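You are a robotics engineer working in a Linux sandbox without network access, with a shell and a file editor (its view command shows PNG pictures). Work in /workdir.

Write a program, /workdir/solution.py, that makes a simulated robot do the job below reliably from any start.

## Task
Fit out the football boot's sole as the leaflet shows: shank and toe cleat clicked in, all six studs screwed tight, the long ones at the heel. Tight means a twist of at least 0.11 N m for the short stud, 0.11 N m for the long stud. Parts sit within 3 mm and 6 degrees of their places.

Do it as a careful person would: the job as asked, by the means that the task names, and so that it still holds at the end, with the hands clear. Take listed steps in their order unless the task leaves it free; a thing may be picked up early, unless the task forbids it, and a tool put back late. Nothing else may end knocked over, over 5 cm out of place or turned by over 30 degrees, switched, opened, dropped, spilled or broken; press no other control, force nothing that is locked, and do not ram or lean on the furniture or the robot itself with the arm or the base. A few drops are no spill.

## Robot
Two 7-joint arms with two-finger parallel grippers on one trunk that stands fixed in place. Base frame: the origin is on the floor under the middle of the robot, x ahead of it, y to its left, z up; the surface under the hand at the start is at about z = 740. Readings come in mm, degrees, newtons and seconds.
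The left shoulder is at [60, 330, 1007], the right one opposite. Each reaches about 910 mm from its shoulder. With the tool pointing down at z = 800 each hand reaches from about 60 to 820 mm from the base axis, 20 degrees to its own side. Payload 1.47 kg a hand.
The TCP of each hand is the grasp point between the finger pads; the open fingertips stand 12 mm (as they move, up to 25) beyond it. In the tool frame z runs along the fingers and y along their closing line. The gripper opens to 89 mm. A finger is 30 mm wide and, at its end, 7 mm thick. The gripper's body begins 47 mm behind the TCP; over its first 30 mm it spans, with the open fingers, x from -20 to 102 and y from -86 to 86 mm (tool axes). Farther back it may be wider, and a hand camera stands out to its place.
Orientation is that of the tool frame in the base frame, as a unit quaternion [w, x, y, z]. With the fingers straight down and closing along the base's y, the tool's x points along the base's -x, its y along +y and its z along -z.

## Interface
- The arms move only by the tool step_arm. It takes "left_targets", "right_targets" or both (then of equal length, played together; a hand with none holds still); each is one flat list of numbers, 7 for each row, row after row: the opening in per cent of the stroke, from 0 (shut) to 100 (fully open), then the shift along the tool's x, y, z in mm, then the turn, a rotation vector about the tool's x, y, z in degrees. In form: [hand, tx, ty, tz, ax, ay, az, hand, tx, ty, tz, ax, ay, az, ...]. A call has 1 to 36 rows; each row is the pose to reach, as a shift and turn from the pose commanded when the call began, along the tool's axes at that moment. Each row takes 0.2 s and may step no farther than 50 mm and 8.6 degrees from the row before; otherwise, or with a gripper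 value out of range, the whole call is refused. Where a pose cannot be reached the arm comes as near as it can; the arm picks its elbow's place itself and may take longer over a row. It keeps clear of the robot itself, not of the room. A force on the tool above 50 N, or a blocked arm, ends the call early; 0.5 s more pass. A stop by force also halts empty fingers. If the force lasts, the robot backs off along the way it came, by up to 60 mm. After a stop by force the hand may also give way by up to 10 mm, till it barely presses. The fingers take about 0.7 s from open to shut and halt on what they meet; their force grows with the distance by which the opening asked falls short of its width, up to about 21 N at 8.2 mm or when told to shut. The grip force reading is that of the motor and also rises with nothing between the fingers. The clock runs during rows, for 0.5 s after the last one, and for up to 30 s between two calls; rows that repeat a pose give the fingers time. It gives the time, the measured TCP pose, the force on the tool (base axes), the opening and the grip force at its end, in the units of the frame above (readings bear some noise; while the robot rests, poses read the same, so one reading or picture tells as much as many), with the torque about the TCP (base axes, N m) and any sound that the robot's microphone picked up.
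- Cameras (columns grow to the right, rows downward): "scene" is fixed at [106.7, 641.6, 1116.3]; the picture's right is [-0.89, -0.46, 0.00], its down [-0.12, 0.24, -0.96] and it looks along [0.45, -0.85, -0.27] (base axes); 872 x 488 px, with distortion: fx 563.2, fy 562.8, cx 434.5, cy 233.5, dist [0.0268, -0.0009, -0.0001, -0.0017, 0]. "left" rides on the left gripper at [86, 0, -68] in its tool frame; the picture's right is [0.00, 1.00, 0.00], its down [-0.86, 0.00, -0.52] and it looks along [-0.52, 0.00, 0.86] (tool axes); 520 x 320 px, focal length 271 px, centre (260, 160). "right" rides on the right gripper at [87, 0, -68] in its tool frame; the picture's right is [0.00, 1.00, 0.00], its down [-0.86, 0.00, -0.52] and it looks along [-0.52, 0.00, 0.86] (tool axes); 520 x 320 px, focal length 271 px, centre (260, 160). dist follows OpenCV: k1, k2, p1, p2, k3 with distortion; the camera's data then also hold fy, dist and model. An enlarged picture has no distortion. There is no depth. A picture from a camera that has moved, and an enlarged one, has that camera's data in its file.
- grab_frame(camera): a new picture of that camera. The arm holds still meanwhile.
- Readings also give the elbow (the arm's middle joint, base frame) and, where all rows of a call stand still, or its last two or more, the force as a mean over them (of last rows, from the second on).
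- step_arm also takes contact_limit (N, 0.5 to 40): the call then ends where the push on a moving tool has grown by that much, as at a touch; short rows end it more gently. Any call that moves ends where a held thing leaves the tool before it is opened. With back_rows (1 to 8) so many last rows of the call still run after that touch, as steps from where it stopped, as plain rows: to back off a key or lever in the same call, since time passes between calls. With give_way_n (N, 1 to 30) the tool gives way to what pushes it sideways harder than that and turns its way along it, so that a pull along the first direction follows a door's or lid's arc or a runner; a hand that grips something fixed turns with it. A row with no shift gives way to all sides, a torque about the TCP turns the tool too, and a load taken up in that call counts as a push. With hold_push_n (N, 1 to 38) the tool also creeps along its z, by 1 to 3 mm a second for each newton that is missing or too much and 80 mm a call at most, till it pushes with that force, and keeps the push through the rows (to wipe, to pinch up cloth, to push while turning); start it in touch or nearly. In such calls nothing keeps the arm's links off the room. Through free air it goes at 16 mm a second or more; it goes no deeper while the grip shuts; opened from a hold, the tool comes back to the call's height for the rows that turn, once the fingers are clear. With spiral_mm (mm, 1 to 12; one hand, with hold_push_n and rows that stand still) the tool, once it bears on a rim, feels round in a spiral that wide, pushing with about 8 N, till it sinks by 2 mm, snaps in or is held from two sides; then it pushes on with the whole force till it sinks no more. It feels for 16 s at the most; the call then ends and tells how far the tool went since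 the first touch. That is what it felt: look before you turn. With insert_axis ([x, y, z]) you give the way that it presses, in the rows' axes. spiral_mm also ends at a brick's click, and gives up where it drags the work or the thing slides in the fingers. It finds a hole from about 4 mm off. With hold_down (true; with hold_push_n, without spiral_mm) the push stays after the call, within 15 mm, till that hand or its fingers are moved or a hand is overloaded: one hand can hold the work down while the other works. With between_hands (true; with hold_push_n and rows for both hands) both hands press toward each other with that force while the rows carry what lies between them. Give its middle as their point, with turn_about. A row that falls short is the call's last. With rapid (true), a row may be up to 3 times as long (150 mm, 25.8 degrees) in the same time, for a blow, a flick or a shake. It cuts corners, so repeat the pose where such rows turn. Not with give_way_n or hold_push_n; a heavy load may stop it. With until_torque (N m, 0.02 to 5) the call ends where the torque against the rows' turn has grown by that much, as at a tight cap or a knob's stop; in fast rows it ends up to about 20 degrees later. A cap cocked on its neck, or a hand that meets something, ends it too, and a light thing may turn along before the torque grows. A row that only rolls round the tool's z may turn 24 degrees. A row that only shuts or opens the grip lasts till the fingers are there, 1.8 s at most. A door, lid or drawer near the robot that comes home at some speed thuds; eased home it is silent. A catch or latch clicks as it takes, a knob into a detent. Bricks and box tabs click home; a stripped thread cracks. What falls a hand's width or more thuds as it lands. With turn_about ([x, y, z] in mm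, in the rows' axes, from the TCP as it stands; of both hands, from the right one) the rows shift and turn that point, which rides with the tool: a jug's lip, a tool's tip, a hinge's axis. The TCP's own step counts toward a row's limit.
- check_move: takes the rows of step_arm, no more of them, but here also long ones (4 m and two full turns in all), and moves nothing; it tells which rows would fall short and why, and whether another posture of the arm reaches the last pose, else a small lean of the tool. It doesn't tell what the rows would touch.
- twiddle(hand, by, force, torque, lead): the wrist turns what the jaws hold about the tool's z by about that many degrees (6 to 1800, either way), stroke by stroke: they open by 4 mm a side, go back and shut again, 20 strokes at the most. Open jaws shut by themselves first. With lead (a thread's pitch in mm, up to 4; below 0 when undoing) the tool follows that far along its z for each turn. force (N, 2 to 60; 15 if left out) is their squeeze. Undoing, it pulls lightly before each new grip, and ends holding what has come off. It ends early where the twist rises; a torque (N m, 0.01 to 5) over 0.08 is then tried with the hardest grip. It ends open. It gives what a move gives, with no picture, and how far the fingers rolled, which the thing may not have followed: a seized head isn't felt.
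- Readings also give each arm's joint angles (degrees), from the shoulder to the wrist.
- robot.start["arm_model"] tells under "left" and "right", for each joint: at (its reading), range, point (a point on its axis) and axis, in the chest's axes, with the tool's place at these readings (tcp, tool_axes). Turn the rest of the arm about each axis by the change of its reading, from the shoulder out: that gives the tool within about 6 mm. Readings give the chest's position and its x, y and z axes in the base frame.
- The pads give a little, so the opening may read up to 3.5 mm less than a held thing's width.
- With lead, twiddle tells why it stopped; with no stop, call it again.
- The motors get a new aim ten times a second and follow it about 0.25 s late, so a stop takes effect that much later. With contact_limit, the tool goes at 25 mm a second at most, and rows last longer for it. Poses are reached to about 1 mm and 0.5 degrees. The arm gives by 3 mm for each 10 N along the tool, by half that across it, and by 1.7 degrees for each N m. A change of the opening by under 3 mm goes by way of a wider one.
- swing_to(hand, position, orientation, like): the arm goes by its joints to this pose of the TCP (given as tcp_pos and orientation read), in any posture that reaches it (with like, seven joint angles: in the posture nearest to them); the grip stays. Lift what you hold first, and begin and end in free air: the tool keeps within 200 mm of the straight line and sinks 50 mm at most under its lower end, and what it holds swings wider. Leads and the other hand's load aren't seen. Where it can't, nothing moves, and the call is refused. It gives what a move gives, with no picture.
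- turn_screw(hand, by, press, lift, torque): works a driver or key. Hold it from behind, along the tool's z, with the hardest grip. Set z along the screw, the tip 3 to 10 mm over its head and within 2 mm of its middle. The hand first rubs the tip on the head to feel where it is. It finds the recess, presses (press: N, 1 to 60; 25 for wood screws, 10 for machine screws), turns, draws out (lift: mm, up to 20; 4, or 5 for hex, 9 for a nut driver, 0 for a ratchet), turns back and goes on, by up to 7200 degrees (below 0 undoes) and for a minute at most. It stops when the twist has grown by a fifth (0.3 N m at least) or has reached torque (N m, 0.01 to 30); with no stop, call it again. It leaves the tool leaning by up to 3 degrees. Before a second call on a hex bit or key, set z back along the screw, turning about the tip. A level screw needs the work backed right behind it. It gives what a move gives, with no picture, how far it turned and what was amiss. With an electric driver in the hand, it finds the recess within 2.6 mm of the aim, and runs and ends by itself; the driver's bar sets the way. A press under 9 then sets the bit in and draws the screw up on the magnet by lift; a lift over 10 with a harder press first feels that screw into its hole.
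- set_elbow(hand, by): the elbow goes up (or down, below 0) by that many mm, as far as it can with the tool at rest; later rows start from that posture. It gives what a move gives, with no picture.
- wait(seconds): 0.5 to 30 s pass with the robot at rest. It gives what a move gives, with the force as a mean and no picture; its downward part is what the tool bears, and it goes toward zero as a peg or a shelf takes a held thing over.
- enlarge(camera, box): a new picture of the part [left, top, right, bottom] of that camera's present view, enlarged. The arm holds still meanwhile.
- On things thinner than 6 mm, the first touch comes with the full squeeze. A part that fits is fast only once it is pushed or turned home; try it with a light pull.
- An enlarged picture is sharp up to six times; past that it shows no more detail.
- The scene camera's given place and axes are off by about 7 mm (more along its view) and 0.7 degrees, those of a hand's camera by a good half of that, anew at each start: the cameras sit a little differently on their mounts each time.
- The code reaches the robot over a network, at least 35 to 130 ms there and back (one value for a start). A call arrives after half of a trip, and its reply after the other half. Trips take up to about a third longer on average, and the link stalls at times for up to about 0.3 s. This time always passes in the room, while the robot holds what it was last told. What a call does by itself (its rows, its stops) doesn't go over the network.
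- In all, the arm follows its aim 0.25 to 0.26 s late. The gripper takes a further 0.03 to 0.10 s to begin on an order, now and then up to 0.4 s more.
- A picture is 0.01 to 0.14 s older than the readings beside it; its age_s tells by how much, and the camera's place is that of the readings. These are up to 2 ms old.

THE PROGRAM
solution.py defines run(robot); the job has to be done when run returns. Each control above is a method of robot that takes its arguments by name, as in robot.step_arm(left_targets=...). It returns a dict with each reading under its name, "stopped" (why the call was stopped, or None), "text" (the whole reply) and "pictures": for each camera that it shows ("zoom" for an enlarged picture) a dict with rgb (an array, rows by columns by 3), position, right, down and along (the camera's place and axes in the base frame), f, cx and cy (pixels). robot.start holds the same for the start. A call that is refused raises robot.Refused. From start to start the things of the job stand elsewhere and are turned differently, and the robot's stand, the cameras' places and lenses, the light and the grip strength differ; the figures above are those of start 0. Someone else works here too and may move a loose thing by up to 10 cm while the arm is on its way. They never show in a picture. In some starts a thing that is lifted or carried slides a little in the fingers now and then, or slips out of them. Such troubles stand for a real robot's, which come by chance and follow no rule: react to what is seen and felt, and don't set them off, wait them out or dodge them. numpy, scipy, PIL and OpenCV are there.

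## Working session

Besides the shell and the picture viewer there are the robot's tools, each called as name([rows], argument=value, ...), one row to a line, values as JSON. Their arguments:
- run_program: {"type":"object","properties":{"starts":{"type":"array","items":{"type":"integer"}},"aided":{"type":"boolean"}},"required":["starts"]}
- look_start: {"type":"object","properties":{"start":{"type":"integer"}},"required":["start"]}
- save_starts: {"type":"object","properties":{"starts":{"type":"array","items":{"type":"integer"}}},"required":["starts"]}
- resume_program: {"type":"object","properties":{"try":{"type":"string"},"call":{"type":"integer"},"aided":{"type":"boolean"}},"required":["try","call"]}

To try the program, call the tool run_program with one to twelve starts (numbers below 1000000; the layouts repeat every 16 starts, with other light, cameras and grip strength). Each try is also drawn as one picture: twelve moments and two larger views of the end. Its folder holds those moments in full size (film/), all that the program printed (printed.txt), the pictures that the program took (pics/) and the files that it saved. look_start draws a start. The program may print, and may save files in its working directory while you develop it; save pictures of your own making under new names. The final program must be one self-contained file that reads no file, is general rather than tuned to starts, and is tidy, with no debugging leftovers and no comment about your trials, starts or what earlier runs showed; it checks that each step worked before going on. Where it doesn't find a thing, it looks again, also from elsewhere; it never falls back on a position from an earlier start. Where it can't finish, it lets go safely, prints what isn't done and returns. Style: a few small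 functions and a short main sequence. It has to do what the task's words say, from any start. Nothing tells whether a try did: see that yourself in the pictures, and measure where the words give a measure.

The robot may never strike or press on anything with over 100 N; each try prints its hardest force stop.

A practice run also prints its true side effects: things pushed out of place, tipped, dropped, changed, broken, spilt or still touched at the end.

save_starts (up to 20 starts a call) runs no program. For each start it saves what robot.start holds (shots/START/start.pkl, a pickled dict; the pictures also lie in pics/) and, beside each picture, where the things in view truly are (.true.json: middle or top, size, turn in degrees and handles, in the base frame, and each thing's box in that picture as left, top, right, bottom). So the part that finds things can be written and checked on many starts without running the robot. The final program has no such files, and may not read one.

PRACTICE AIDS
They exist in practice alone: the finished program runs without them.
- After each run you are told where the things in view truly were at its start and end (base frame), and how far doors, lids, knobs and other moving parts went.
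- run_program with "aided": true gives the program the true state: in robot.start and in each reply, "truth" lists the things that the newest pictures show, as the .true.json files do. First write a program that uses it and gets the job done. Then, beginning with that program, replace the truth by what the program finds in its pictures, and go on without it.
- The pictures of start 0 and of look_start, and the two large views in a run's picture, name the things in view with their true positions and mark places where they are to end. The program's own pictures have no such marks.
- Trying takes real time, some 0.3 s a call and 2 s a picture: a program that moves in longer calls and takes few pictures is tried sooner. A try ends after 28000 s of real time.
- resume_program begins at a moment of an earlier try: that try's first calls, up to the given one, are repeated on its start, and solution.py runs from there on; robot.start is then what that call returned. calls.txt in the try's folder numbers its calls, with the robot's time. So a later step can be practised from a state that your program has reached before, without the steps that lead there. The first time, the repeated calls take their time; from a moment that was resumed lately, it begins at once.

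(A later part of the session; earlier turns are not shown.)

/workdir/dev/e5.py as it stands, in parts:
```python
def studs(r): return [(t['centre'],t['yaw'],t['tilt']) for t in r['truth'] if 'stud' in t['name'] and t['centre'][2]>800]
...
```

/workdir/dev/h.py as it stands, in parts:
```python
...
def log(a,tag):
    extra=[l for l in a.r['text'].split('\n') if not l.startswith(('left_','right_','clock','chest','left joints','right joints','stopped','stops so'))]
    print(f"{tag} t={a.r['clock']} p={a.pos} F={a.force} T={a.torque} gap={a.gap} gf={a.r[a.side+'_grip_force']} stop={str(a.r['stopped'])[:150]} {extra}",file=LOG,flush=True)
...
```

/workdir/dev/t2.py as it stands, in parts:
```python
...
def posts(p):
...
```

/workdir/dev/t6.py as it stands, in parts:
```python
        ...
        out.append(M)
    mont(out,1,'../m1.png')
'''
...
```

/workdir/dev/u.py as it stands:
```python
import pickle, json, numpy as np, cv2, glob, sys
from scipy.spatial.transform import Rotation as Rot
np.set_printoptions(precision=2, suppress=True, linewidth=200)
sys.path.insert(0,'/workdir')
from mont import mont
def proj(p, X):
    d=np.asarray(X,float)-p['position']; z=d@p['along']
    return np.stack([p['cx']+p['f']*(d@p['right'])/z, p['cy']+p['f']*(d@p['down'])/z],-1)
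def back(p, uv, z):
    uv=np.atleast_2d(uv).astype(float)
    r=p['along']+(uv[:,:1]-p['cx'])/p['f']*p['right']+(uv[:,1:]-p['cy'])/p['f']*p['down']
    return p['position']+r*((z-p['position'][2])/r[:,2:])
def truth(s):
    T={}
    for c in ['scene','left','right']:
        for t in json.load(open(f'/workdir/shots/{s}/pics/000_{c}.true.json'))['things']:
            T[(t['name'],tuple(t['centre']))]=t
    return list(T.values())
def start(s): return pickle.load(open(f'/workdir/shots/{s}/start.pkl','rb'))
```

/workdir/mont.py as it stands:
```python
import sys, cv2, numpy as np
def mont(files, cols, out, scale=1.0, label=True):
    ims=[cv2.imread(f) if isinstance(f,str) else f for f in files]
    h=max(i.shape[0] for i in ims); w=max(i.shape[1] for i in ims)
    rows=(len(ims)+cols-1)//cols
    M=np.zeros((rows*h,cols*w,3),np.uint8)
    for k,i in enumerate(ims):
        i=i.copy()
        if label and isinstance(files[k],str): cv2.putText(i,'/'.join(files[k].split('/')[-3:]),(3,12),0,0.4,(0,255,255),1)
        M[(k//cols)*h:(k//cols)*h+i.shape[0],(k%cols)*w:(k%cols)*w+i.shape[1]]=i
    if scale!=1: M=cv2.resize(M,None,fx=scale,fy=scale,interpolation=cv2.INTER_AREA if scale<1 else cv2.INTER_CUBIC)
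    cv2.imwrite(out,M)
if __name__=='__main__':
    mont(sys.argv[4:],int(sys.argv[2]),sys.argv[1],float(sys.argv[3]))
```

View /workdir/m1.png

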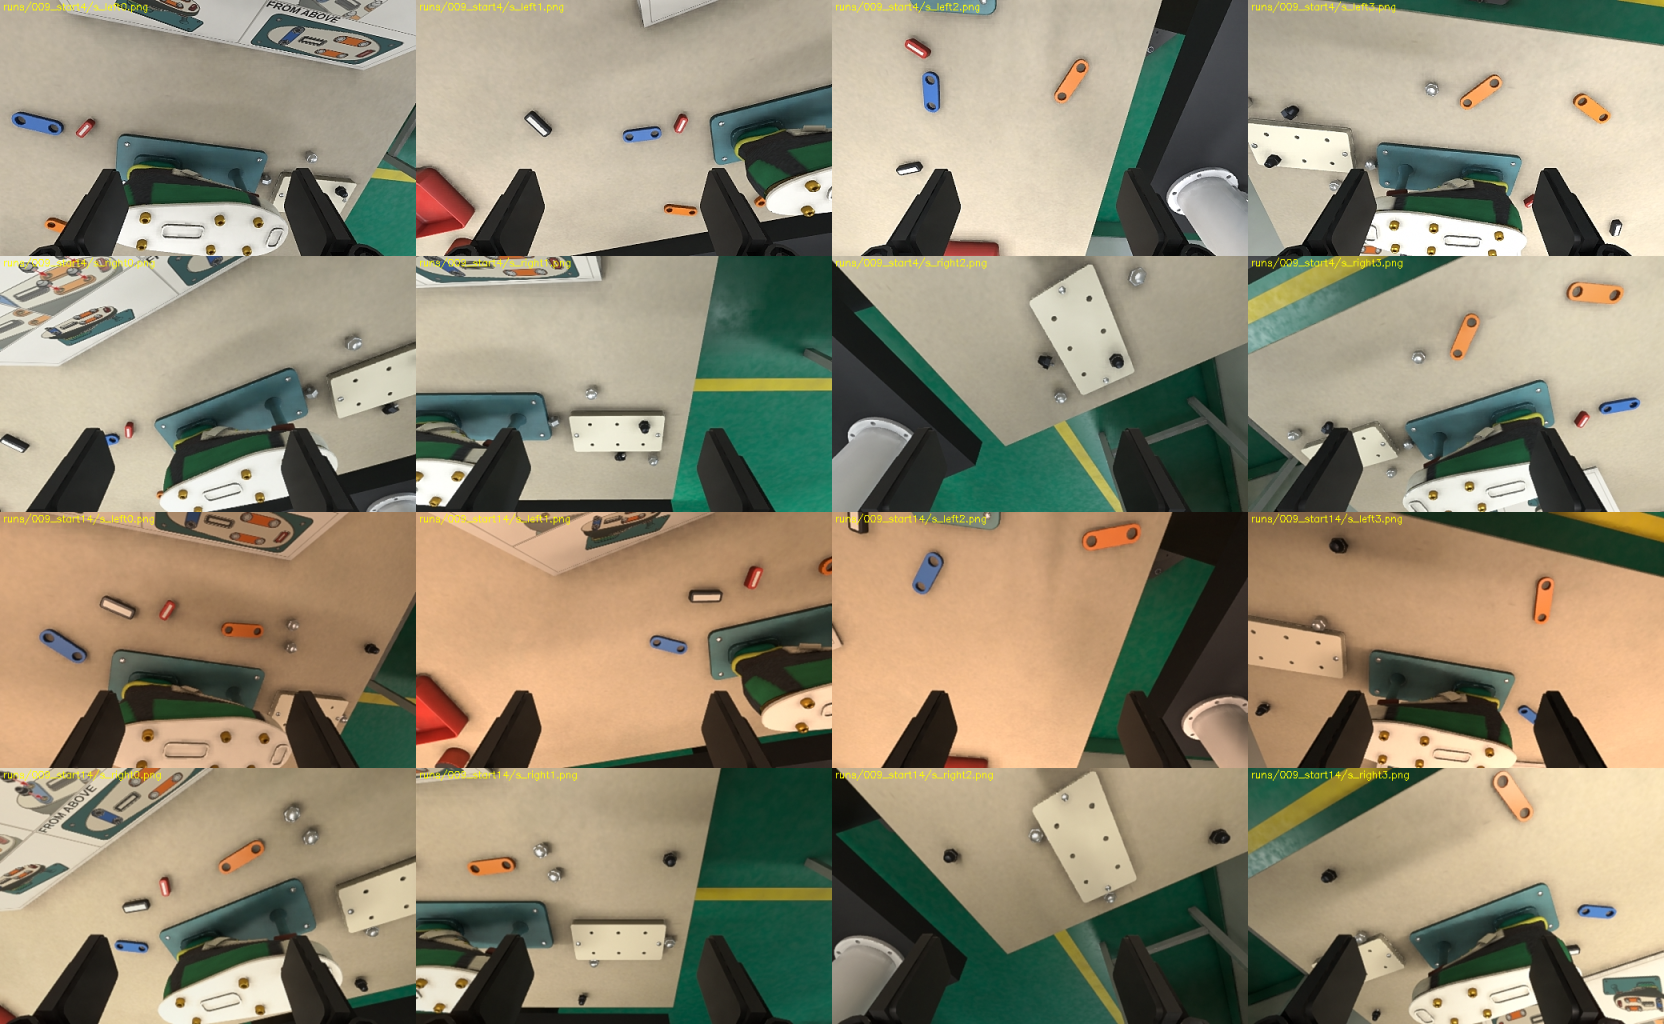

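```bash
cd /workdir/dev; cat > t8.py <<'EOF'
from u import *
ims=[]
for s in (3,4,5,12,13,14,15,7):
    d=f'../runs/009_start{s}'; B=pickle.load(open(d+'/truth.pkl','rb'))['B']
    for f in sorted(glob.glob(d+'/p_right*_0.json')):
        t=json.load(open(f)); c=np.array(t['centre'])-B
        if t['tilt'] or (-75<c[0]<75 and t['centre'][2]<755 and c[1]<-70):
            for j in (0,1):
                im=cv2.imread(f.replace('_0.json',f'_{j}.png'))[:,100:420].copy()
                cv2.putText(im,f"{s} {c[0]:.0f},{c[1]:.0f} t{t['tilt']} y{t['yaw']:.0f}",(3,20),0,.7,(0,255,255),2); ims.append(im)
mont(ims,8,'../m1.png',.7); print(len(ims))
EOF
python3 t8.py
```

```text
26
```

View /workdir/m1.png

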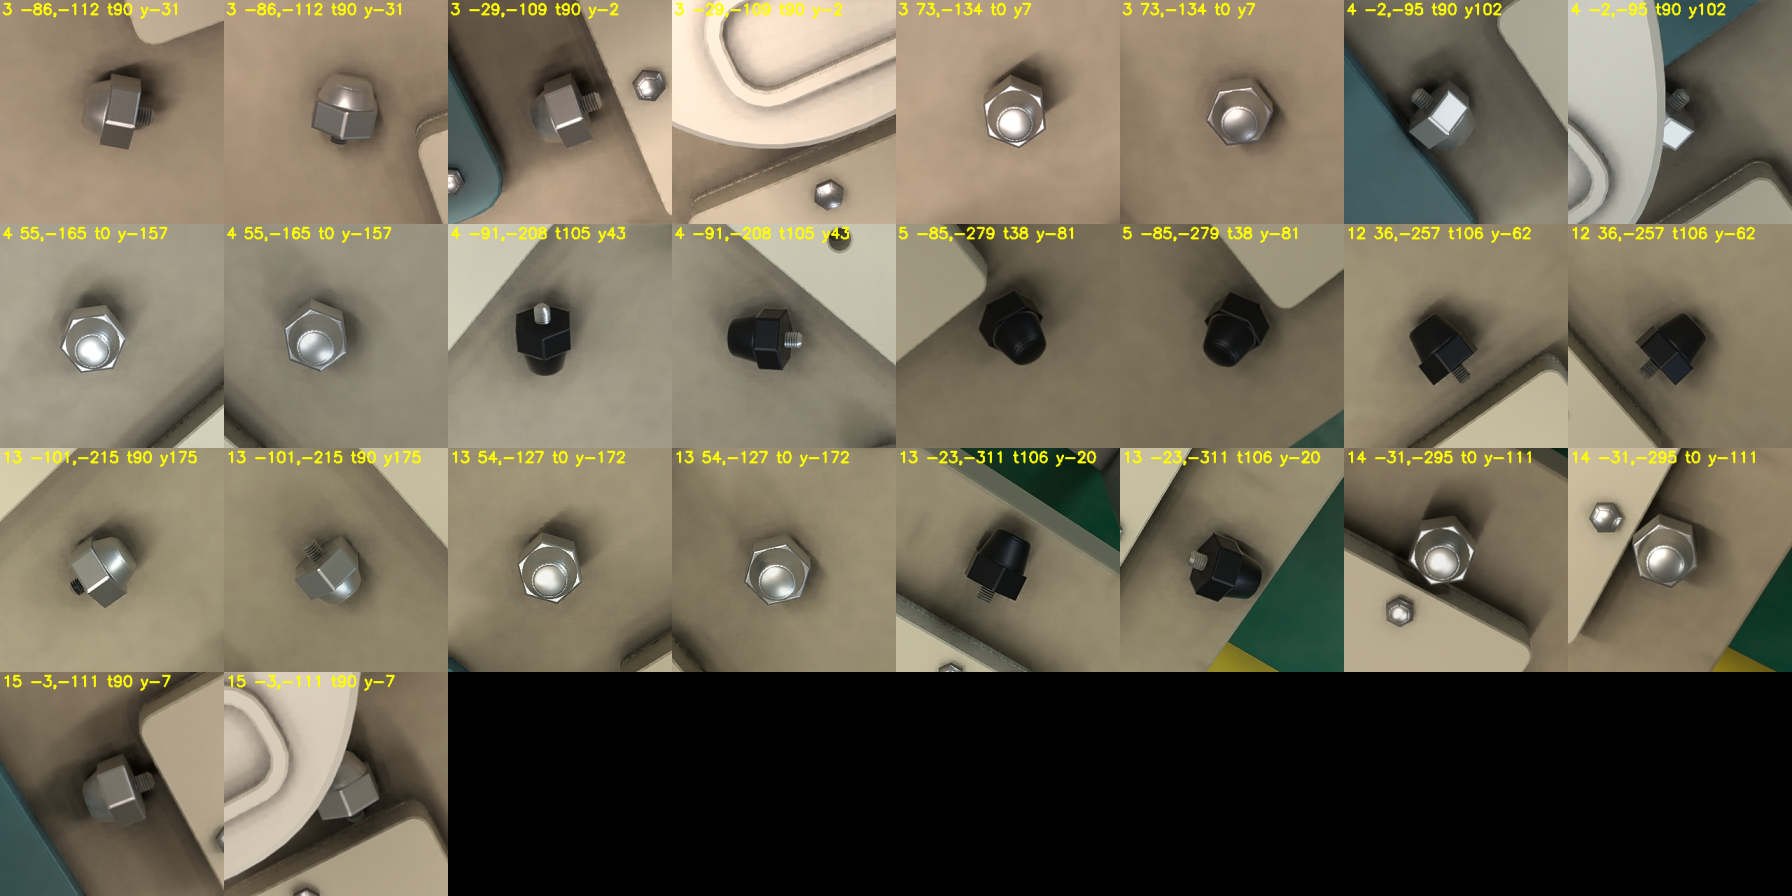

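```bash
mkdir -p /workdir/dev/src; cd /workdir/dev; cat > src/a_geometry.py <<'EOF'
"""Fit out a football boot's sole: shank, toe cleat, two rails, heel bridge and six studs.

Lengths are in mm and angles in degrees. A pose is a 4 x 4 matrix in the base frame.
"""
import itertools
import re
from dataclasses import dataclass

import cv2
import numpy as np
from scipy.ndimage import map_coordinates
from scipy.optimize import least_squares, minimize
from scipy.spatial import ConvexHull
from scipy.spatial.transform import Rotation

X, Y, Z = np.eye(3)


class Failed(Exception):
    """A step did not work."""


# ---------------------------------------------------------------- poses

def turn(vector):
    pose = np.eye(4)
    pose[:3, :3] = Rotation.from_rotvec(vector, degrees=True).as_matrix()
    return pose


def shift(vector):
    pose = np.eye(4)
    pose[:3, 3] = vector
    return pose


def place(pose):
    return pose[:3, 3]


def rotvec(pose):
    return Rotation.from_matrix(pose[:3, :3]).as_rotvec(degrees=True)


def inverse(pose):
    return np.linalg.inv(pose)


def apply(pose, points):
    return np.asarray(points) @ pose[:3, :3].T + pose[:3, 3]


def nudged(pose, change):
    """The pose shifted by change[:3] and turned about its origin by change[3:], in base axes."""
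    return shift(place(pose) + change[:3]) @ turn(change[3:]) @ shift(-place(pose)) @ pose


def norm(vector):
    return np.linalg.norm(vector, axis=-1)


def heading(vector):
    return np.degrees(np.arctan2(vector[1], vector[0]))


def wrapped(angle):
    return (angle + 180) % 360 - 180


def pointing_down(yaw):
    return turn(Z * yaw) @ turn(Y * 180)


def lean_and_yaw(tool):
    """Splits a tool's orientation so that it equals turn(lean) @ pointing_down(yaw)."""
    axis = np.cross(-Z, tool[:3, 2])
    lean = axis / max(norm(axis), 1e-9) * np.degrees(np.arctan2(norm(axis), -tool[2, 2]))
    return lean, heading(-(turn(-lean) @ tool)[:3, 0])


# ---------------------------------------------------------------- shapes

def ring(radius, z, half=(0, 0), sides=24):
    """The corners of a level polygon; with half, of a rectangle with rounded corners."""
    angles = (np.arange(sides) + (0.5 if sides > 6 else 0)) * 2 * np.pi / sides
    rim = np.c_[np.cos(angles), np.sin(angles)]
    return np.c_[rim * radius + np.sign(rim) * half, np.full(sides, z)]


def prism(radius, low, high, half=(0, 0), sides=24):
    return np.vstack([ring(radius, low, half, sides), ring(radius, high, half, sides)])


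class Solid:
    """Convex pieces whose edges, as sampled points, can be matched in a picture."""

    def __init__(self, *pieces):
        self.corners = np.vstack(pieces)
        self.planes = []
        samples = []
        for corners in pieces:
            hull = ConvexHull(corners)
            self.planes.append(np.unique(hull.equations.round(5), axis=0))
            for face, others in enumerate(hull.neighbors):
                for other in others[others > face]:
                    normals = hull.equations[[face, other], :3]
                    start, end = corners[np.intersect1d(*hull.simplices[[face, other]])]
                    length = norm(end - start)
                    count = int(np.ceil(length / 1.5))
                    if normals[0] @ normals[1] < 0.9999 and length > 0.2:
                        samples += [[*(start + (end - start) * (k + 0.5) / count), *(end - start) / length,
                                     *normals.ravel(), length / count] for k in range(count)]
        self.points, self.tangents, self.normal_a, self.normal_b, self.lengths = np.split(
            np.array(samples), [3, 6, 9, 12], axis=1)
        self.sharp = (self.normal_a * self.normal_b).sum(1) < 0.75

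    def edges_seen_from(self, eye):
        """Points, tangents and lengths of the outlines and creases that nothing of the solid hides."""
        rays = eye - self.points
        front_a, front_b = (rays * self.normal_a).sum(1) > 0, (rays * self.normal_b).sum(1) > 0
        seen = np.flatnonzero((front_a != front_b) | (self.sharp & front_a))
        for planes in self.planes:
            seen = seen[~crosses(planes + [0, 0, 0, 0.1], self.points[seen], eye)]
        return self.points[seen], self.tangents[seen], self.lengths[seen, 0]


def crosses(planes, points, eye):
    """Whether the line from each point to the eye passes through the convex body with these faces."""
    outside = points @ planes[:, :3].T + planes[:, 3]
    closing = outside - (planes[:, :3] @ eye + planes[:, 3]) + 1e-12
    meeting = outside / closing
    enter = np.where(closing > 0, meeting, 0).max(-1, initial=0)
    leave = np.where(closing < 0, meeting, 1).min(-1, initial=1)
    return enter < leave


EOF
cat > src/c_view.py <<'EOF'
# ---------------------------------------------------------------- pictures

class View:
    """A hand camera's picture, with the tool's pose and the camera's mount at that moment."""

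    def __init__(self, picture, tool, mount):
        self.rgb, self.tool, self.mount = picture["rgb"], tool, mount
        self.focal, self.centre = picture["f"], np.array([picture["cx"], picture["cy"]])
        self.fields = {}

    @property
    def camera(self):
        return self.tool @ self.mount

    def pixels(self, points):
        local = apply(inverse(self.camera), points)
        return self.centre + self.focal * local[..., :2] / np.maximum(local[..., 2:], 1)

    def on_level(self, pixels, z):
        """Where the rays through these pixels meet the level z."""
        camera = self.camera
        rays = (np.asarray(pixels) - self.centre) / self.focal @ camera[:3, :2].T + camera[:3, 2]
        return place(camera) + rays * (z - camera[2, 3]) / np.minimum(rays[..., 2:], -1e-3)

    def pixels_per_mm(self, point):
        return self.focal / apply(inverse(self.camera), point)[2]

    def edge_field(self, blur):
        """Per pixel, the direction of the edge as a doubled angle, and its strength up to 1."""
        blur = round(blur, 1)
        if blur not in self.fields:
            light = cv2.GaussianBlur(np.log(self.rgb.astype(np.float32) + 12), (0, 0), 1.0)
            light += 1.5 * (light - light.mean(2, keepdims=True))
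            slope = np.gradient(light, axis=1) + 1j * np.gradient(light, axis=0)
            strongest = cv2.dilate((abs(slope) ** 2).mean(2).astype(np.float32), np.ones((5, 5)))
            field = (slope ** 2).mean(2) / (strongest + 0.012 ** 2)
            self.fields[blur] = (cv2.GaussianBlur(field.real, (0, 0), blur)
                                 + 1j * cv2.GaussianBlur(field.imag, (0, 0), blur)) * np.hypot(1, blur / 1.3)
        return self.fields[blur]


def visible_edges(solid, pose, view, hidden):
    points, tangents, lengths = solid.edges_seen_from(apply(inverse(pose), place(view.camera)))
    keep = ~hidden(view, apply(pose, points)) if hidden else slice(None)
    return points[keep], tangents[keep], lengths[keep]


def agreement(edges, pose, view, blur, offsets=((0, 0, 0),)):
    """How well edges lie on those of the picture (0 to 1), for each offset of the pose."""
    points, tangents, lengths = edges
    pixels = view.pixels(apply(pose, points))
    along = (view.pixels(apply(pose, points + tangents)) - pixels) @ [1, 1j]
    scale = view.pixels_per_mm(place(pose))
    weights = -np.conj(along ** 2) / (abs(along) + 1e-9) * lengths
    moved = pixels + (view.pixels(place(pose) + offsets) - view.pixels(place(pose)))[:, None]
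    found = map_coordinates(view.edge_field(max(blur * scale, 0.6)), [moved[..., 1], moved[..., 0]], order=1)
    return (found @ weights).real / (abs(weights).sum() + 10 * scale)


def search(solid, poses, views, span, hidden=None, keep=4):
    """The poses that match best when each is shifted on its level by up to span."""
    steps = np.arange(-span, span + 0.1, 0.75)
    offsets = np.array([[x, y, 0] for x in steps for y in steps])
    found = []
    for pose in poses:
        scores = sum(agreement(visible_edges(solid, pose, view, hidden), pose, view, 0.5, offsets)
                     for view in views)
        found.append((scores.max(), shift(offsets[scores.argmax()]) @ pose))
    return [pose for _, pose in sorted(found, key=lambda item: -item[0])[:keep]]


def refine(solid, pose, views, freedoms, hidden=None):
    """Score and pose of the best match nearby; each freedom is one step of shift and turn."""
    freedoms = np.array(freedoms, float)
    for blur in (0.5, 0.2):
        edges = [visible_edges(solid, pose, view, hidden) for view in views]

        def misfit(amounts):
            trial = nudged(pose, amounts @ freedoms)
            return -np.mean([agreement(seen, trial, view, blur) for seen, view in zip(edges, views)])

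        simplex = np.vstack([np.zeros(len(freedoms)), np.eye(len(freedoms)) * blur * 1.5])
        best = minimize(misfit, simplex[0], method="Nelder-Mead",
                        options={"initial_simplex": simplex, "xatol": 0.02, "fatol": 1e-3})
        pose = nudged(pose, best.x @ freedoms)
    return -best.fun, pose


EOF
cat > v.py <<'EOF'
from u import *
import glob as _g, time
for _f in sorted(_g.glob('/workdir/dev/src/*.py')): exec(compile(open(_f).read(),_f,'exec'))
M0=shift([86.5,0,-68])@turn(Y*-31.13)@turn(Z*90)
def load(f,mount=None):
    d=pickle.load(open(f,'rb')); T=np.eye(4); T[:3,:3]=d['R']; T[:3,3]=d['pos']
    return View(d['zoom'],T,M0 if mount is None else mount)
def draw(view,solid,pose,im=None,col=(0,255,0),k=1,hidden=None):
    if im is None: im=cv2.resize(view.rgb[...,::-1],None,fx=k,fy=k,interpolation=cv2.INTER_CUBIC)
    P,T,L=visible_edges(solid,pose,view,hidden)
    a=(view.pixels(apply(pose,P-T*L[:,None]/4))+.5)*k-.5; b=(view.pixels(apply(pose,P+T*L[:,None]/4))+.5)*k-.5
    for p,q in zip(a,b): cv2.line(im,tuple((p*16).astype(int)),tuple((q*16).astype(int)),col,1,cv2.LINE_AA,4)
    return im
EOF
cat > t9.py <<'EOF'
from v import *
exec(open('t2.py').read().split('for run,B')[0].split('least_squares\n')[1])
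POSTS=np.array([[-24.5,-24,0],[24.5,-24,0],[-24.5,24,0],[24.5,24,0],[-18.7,107,0],[22.3,107,0]])
def post(r=5.75,h=3.8,ri=2.8): return Solid(prism(r,-h,h),prism(ri,h,h+.05))
POST=post()
XY=np.eye(6)[:2]
def observe(v,B,mode):
    b,m=posts(dict(rgb=v.rgb)); out=[]
    if not len(b): return out
    W=v.on_level(b[:,:2],B[2])
    for j,p in enumerate(POSTS+B):
        e=norm(W-p)
        if e.min()<14:
            w=W[e.argmin()]; s=1
            if mode:
                s,T=refine(POST,shift(w),[v],XY); w=place(T)
            out.append((j,v.pixels(w),s))
    return out
def bundle(obs,B,usef=0,zs=3):
    def res(x):
        boot=shift(B+x[12:15])@turn(Z*x[15]); r=[]
        for si,v,o in obs:
            v.mount=M0@shift(x[si*6:si*6+3])@turn(x[si*6+3:si*6+6])
            P=apply(boot,POSTS[[k[0] for k in o]])
            r+=list(((v.centre+(v.pixels(P)-v.centre)*(1+usef*x[16+si]/100)-[k[1] for k in o])/v.pixels_per_mm(B)).ravel())
        return np.r_[r,x[:12]*.15/np.tile([4,4,7,.4,.4,.4],2),x[14]*.15/zs,x[16:]*.15/.5]
    s=least_squares(res,np.zeros(18),loss='soft_l1',f_scale=.25); res(s.x)
    return s
if __name__=='__main__':
  for s_ in (3,4,5,7,12,13,14,15):
    d=f'../runs/009_start{s_}'; B=pickle.load(open(d+'/truth.pkl','rb'))['B']
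    for mode in (0,1):
        obs=[]
        for si,side in enumerate(['left','right']):
            for k in range(5):
                v=load(f'{d}/c_{side}{k}.pkl'); obs.append((si,v,observe(v,B,mode)))
        s=bundle(obs,B)
        print(s_,mode,sum(len(o[2]) for o in obs),'rms %.3f'%np.std(s.fun[:-15]),'minscore %.2f'%min(k[2] for o in obs for k in o[2]),s.x[:16])
    pickle.dump(([obs[0][1].mount,obs[5][1].mount],shift(B+s.x[12:15])@turn(Z*s.x[15])),open(d+'/cal.pkl','wb'))
EOF
time python3 t9.py
```

```text
3 0 60 rms 0.190 minscore 1.00 [ 0.51 -6.35  0.57 -0.2  -0.16 -0.24 -0.49 -0.72 -1.29 -0.34 -0.17  0.18 -0.16 -0.01  0.13 -0.24]
3 1 60 rms 0.304 minscore 0.26 [ 0.37 -4.42  0.28  0.34 -0.1  -0.36 -0.8  -0.58 -1.88 -0.36 -0.06 -0.02 -0.04  0.1  -0.09 -0.03]
4 0 60 rms 0.212 minscore 1.00 [ 1.85 -0.75 -5.54 -0.32 -0.21  0.5   5.07 -0.21  1.96 -0.02  0.16  0.13 -0.07  0.21  0.36 -0.33]
4 1 60 rms 0.253 minscore 0.30 [ 2.29  1.1  -6.05  0.12 -0.32  0.61  5.85  1.1   1.63  0.31 -0.06  0.13 -0.27  0.19  0.18 -0.41]
5 0 60 rms 0.176 minscore 1.00 [ 1.83 -0.26 -5.6   0.12  0.12 -0.06  0.97  0.45  3.94 -0.52 -0.3  -0.24 -0.08  0.24  0.34 -0.03]
5 1 60 rms 0.227 minscore 0.28 [ 1.51  1.12 -6.05  0.45  0.2  -0.01  1.29  1.51  3.69 -0.22 -0.38 -0.25 -0.18  0.22 -0.11 -0.05]
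7 0 60 rms 0.164 minscore 1.00 [-2.13  2.36  4.81 -0.06 -0.1   0.11  1.56 -3.72 -5.76 -0.31 -0.04 -0.34  0.23  0.24 -0.24  0.18]
7 1 60 rms 0.353 minscore 0.24 [-1.46  3.76  4.76  0.33 -0.29  0.06  2.05 -2.87 -6.04 -0.09 -0.16 -0.46  0.14  0.16 -0.47  0.19]
12 0 60 rms 0.190 minscore 1.00 [ 0.11 -0.48 -3.76 -0.61 -0.17 -0.    2.38 -4.01 -2.28  0.01  0.4   0.06  0.07  0.22  0.17  0.09]
12 1 60 rms 0.390 minscore 0.22 [ 0.45  0.36 -3.82 -0.35 -0.24 -0.15  2.4  -3.18 -2.71  0.21  0.4  -0.18  0.15  0.26 -0.21  0.26]
13 0 60 rms 0.115 minscore 1.00 [ 1.34  0.49  1.72 -0.1  -0.27 -0.14  2.1  -4.27  3.4  -0.31  0.25 -0.07  0.2   0.17  0.15  0.16]
13 1 60 rms 0.159 minscore 0.31 [ 1.67  1.69  1.31  0.2  -0.37 -0.09  2.34 -3.65  3.03 -0.15  0.17 -0.04  0.09  0.17 -0.06  0.11]
14 0 60 rms 0.124 minscore 1.00 [ 0.45 -3.79 -2.48  0.32  0.39 -0.47  4.65  0.55  0.2  -0.52 -0.06 -0.48  0.25  0.14  0.09  0.23]
14 1 60 rms 0.307 minscore 0.28 [ 0.72 -2.17 -2.84  0.72  0.33 -0.32  4.76  1.32 -0.46 -0.36 -0.08 -0.38  0.11  0.23 -0.05  0.16]
15 0 60 rms 0.128 minscore 1.00 [ 0.84  3.16  2.51 -0.24  0.01  0.15 -1.5  -2.4   0.59 -0.22 -0.09 -0.15  0.15  0.08 -0.02  0.11]
15 1 60 rms 0.225 minscore 0.26 [ 1.99  4.86  2.11  0.2  -0.33  0.33 -0.69 -1.14  0.12  0.1  -0.32 -0.01 -0.08 -0.03 -0.2  -0.14]
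real	0m41.950s
user	0m40.438s
sys	0m1.792s
```

```bash
cd /workdir; ls; ls dev dev/src; cat dev/src/a_geometry.py dev/src/c_view.py
```

```text
dev
m1.png
m2.png
m3.png
mont.py
pics
runs
shots
solution.py
start0
tr.py
dev:
004_start0_cal.pkl
004_start8_cal.pkl
e1.py
e2.py
e3.py
e4.py
e5.py
e6.py
h.py
lib0.py
lib1.py
src
t1.py
t2.py
t3.py
t4.py
t5.py
t6.py
t7.py
t8.py
t9.py
u.py
v.py

dev/src:
a_geometry.py
c_view.py
"""Fit out a football boot's sole: shank, toe cleat, two rails, heel bridge and six studs.

Lengths are in mm and angles in degrees. A pose is a 4 x 4 matrix in the base frame.
"""
import itertools
import re
from dataclasses import dataclass

import cv2
import numpy as np
from scipy.ndimage import map_coordinates
from scipy.optimize import least_squares, minimize
from scipy.spatial import ConvexHull
from scipy.spatial.transform import Rotation

X, Y, Z = np.eye(3)


class Failed(Exception):
    """A step did not work."""


# ---------------------------------------------------------------- poses

def turn(vector):
    pose = np.eye(4)
    pose[:3, :3] = Rotation.from_rotvec(vector, degrees=True).as_matrix()
    return pose


def shift(vector):
    pose = np.eye(4)
    pose[:3, 3] = vector
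    return pose


def place(pose):
    return pose[:3, 3]


def rotvec(pose):
    return Rotation.from_matrix(pose[:3, :3]).as_rotvec(degrees=True)


def inverse(pose):
    return np.linalg.inv(pose)


def apply(pose, points):
    return np.asarray(points) @ pose[:3, :3].T + pose[:3, 3]


def nudged(pose, change):
    """The pose shifted by change[:3] and turned about its origin by change[3:], in base axes."""
    return shift(place(pose) + change[:3]) @ turn(change[3:]) @ shift(-place(pose)) @ pose


def norm(vector):
    return np.linalg.norm(vector, axis=-1)


def heading(vector):
    return np.degrees(np.arctan2(vector[1], vector[0]))


def wrapped(angle):
    return (angle + 180) % 360 - 180


def pointing_down(yaw):
    return turn(Z * yaw) @ turn(Y * 180)


def lean_and_yaw(tool):
    """Splits a tool's orientation so that it equals turn(lean) @ pointing_down(yaw)."""
    axis = np.cross(-Z, tool[:3, 2])
    lean = axis / max(norm(axis), 1e-9) * np.degrees(np.arctan2(norm(axis), -tool[2, 2]))
    return lean, heading(-(turn(-lean) @ tool)[:3, 0])


# ---------------------------------------------------------------- shapes

def ring(radius, z, half=(0, 0), sides=24):
    """The corners of a level polygon; with half, of a rectangle with rounded corners."""
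    angles = (np.arange(sides) + (0.5 if sides > 6 else 0)) * 2 * np.pi / sides
    rim = np.c_[np.cos(angles), np.sin(angles)]
    return np.c_[rim * radius + np.sign(rim) * half, np.full(sides, z)]


def prism(radius, low, high, half=(0, 0), sides=24):
    return np.vstack([ring(radius, low, half, sides), ring(radius, high, half, sides)])


class Solid:
    """Convex pieces whose edges, as sampled points, can be matched in a picture."""

    def __init__(self, *pieces):
        self.corners = np.vstack(pieces)
        self.planes = []
        samples = []
        for corners in pieces:
            hull = ConvexHull(corners)
            self.planes.append(np.unique(hull.equations.round(5), axis=0))
            for face, others in enumerate(hull.neighbors):
                for other in others[others > face]:
                    normals = hull.equations[[face, other], :3]
                    start, end = corners[np.intersect1d(*hull.simplices[[face, other]])]
                    length = norm(end - start)
                    count = int(np.ceil(length / 1.5))
                    if normals[0] @ normals[1] < 0.9999 and length > 0.2:
                        samples += [[*(start + (end - start) * (k + 0.5) / count), *(end - start) / length,
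                                     *normals.ravel(), length / count] for k in range(count)]
        self.points, self.tangents, self.normal_a, self.normal_b, self.lengths = np.split(
            np.array(samples), [3, 6, 9, 12], axis=1)
        self.sharp = (self.normal_a * self.normal_b).sum(1) < 0.75

    def edges_seen_from(self, eye):
        """Points, tangents and lengths of the outlines and creases that nothing of the solid hides."""
        rays = eye - self.points
        front_a, front_b = (rays * self.normal_a).sum(1) > 0, (rays * self.normal_b).sum(1) > 0
        seen = np.flatnonzero((front_a != front_b) | (self.sharp & front_a))
        for planes in self.planes:
            seen = seen[~crosses(planes + [0, 0, 0, 0.1], self.points[seen], eye)]
        return self.points[seen], self.tangents[seen], self.lengths[seen, 0]


def crosses(planes, points, eye):
    """Whether the line from each point to the eye passes through the convex body with these faces."""
    outside = points @ planes[:, :3].T + planes[:, 3]
    closing = outside - (planes[:, :3] @ eye + planes[:, 3]) + 1e-12
    meeting = outside / closing
    enter = np.where(closing > 0, meeting, 0).max(-1, initial=0)
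    leave = np.where(closing < 0, meeting, 1).min(-1, initial=1)
    return enter < leave


# ---------------------------------------------------------------- pictures

class View:
    """A hand camera's picture, with the tool's pose and the camera's mount at that moment."""

    def __init__(self, picture, tool, mount):
        self.rgb, self.tool, self.mount = picture["rgb"], tool, mount
        self.focal, self.centre = picture["f"], np.array([picture["cx"], picture["cy"]])
        self.fields = {}

    @property
    def camera(self):
        return self.tool @ self.mount

    def pixels(self, points):
        local = apply(inverse(self.camera), points)
        return self.centre + self.focal * local[..., :2] / np.maximum(local[..., 2:], 1)

    def on_level(self, pixels, z):
        """Where the rays through these pixels meet the level z."""
        camera = self.camera
        rays = (np.asarray(pixels) - self.centre) / self.focal @ camera[:3, :2].T + camera[:3, 2]
        return place(camera) + rays * (z - camera[2, 3]) / np.minimum(rays[..., 2:], -1e-3)

    def pixels_per_mm(self, point):
        return self.focal / apply(inverse(self.camera), point)[2]

    def edge_field(self, blur):
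        """Per pixel, the direction of the edge as a doubled angle, and its strength up to 1."""
        blur = round(blur, 1)
        if blur not in self.fields:
            light = cv2.GaussianBlur(np.log(self.rgb.astype(np.float32) + 12), (0, 0), 1.0)
            light += 1.5 * (light - light.mean(2, keepdims=True))
            slope = np.gradient(light, axis=1) + 1j * np.gradient(light, axis=0)
            strongest = cv2.dilate((abs(slope) ** 2).mean(2).astype(np.float32), np.ones((5, 5)))
            field = (slope ** 2).mean(2) / (strongest + 0.012 ** 2)
            self.fields[blur] = (cv2.GaussianBlur(field.real, (0, 0), blur)
                                 + 1j * cv2.GaussianBlur(field.imag, (0, 0), blur)) * np.hypot(1, blur / 1.3)
        return self.fields[blur]


def visible_edges(solid, pose, view, hidden):
    points, tangents, lengths = solid.edges_seen_from(apply(inverse(pose), place(view.camera)))
    keep = ~hidden(view, apply(pose, points)) if hidden else slice(None)
    return points[keep], tangents[keep], lengths[keep]


def agreement(edges, pose, view, blur, offsets=((0, 0, 0),)):
    """How well edges lie on those of the picture (0 to 1), for each offset of the pose."""
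    points, tangents, lengths = edges
    pixels = view.pixels(apply(pose, points))
    along = (view.pixels(apply(pose, points + tangents)) - pixels) @ [1, 1j]
    scale = view.pixels_per_mm(place(pose))
    weights = -np.conj(along ** 2) / (abs(along) + 1e-9) * lengths
    moved = pixels + (view.pixels(place(pose) + offsets) - view.pixels(place(pose)))[:, None]
    found = map_coordinates(view.edge_field(max(blur * scale, 0.6)), [moved[..., 1], moved[..., 0]], order=1)
    return (found @ weights).real / (abs(weights).sum() + 10 * scale)


def search(solid, poses, views, span, hidden=None, keep=4):
    """The poses that match best when each is shifted on its level by up to span."""
    steps = np.arange(-span, span + 0.1, 0.75)
    offsets = np.array([[x, y, 0] for x in steps for y in steps])
    found = []
    for pose in poses:
        scores = sum(agreement(visible_edges(solid, pose, view, hidden), pose, view, 0.5, offsets)
                     for view in views)
        found.append((scores.max(), shift(offsets[scores.argmax()]) @ pose))
    return [pose for _, pose in sorted(found, key=lambda item: -item[0])[:keep]]


def refine(solid, pose, views, freedoms, hidden=None):
    """Score and pose of the best match nearby; each freedom is one step of shift and turn."""
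    freedoms = np.array(freedoms, float)
    for blur in (0.5, 0.2):
        edges = [visible_edges(solid, pose, view, hidden) for view in views]

        def misfit(amounts):
            trial = nudged(pose, amounts @ freedoms)
            return -np.mean([agreement(seen, trial, view, blur) for seen, view in zip(edges, views)])

        simplex = np.vstack([np.zeros(len(freedoms)), np.eye(len(freedoms)) * blur * 1.5])
        best = minimize(misfit, simplex[0], method="Nelder-Mead",
                        options={"initial_simplex": simplex, "xatol": 0.02, "fatol": 1e-3})
        pose = nudged(pose, best.x @ freedoms)
    return -best.fun, pose
```

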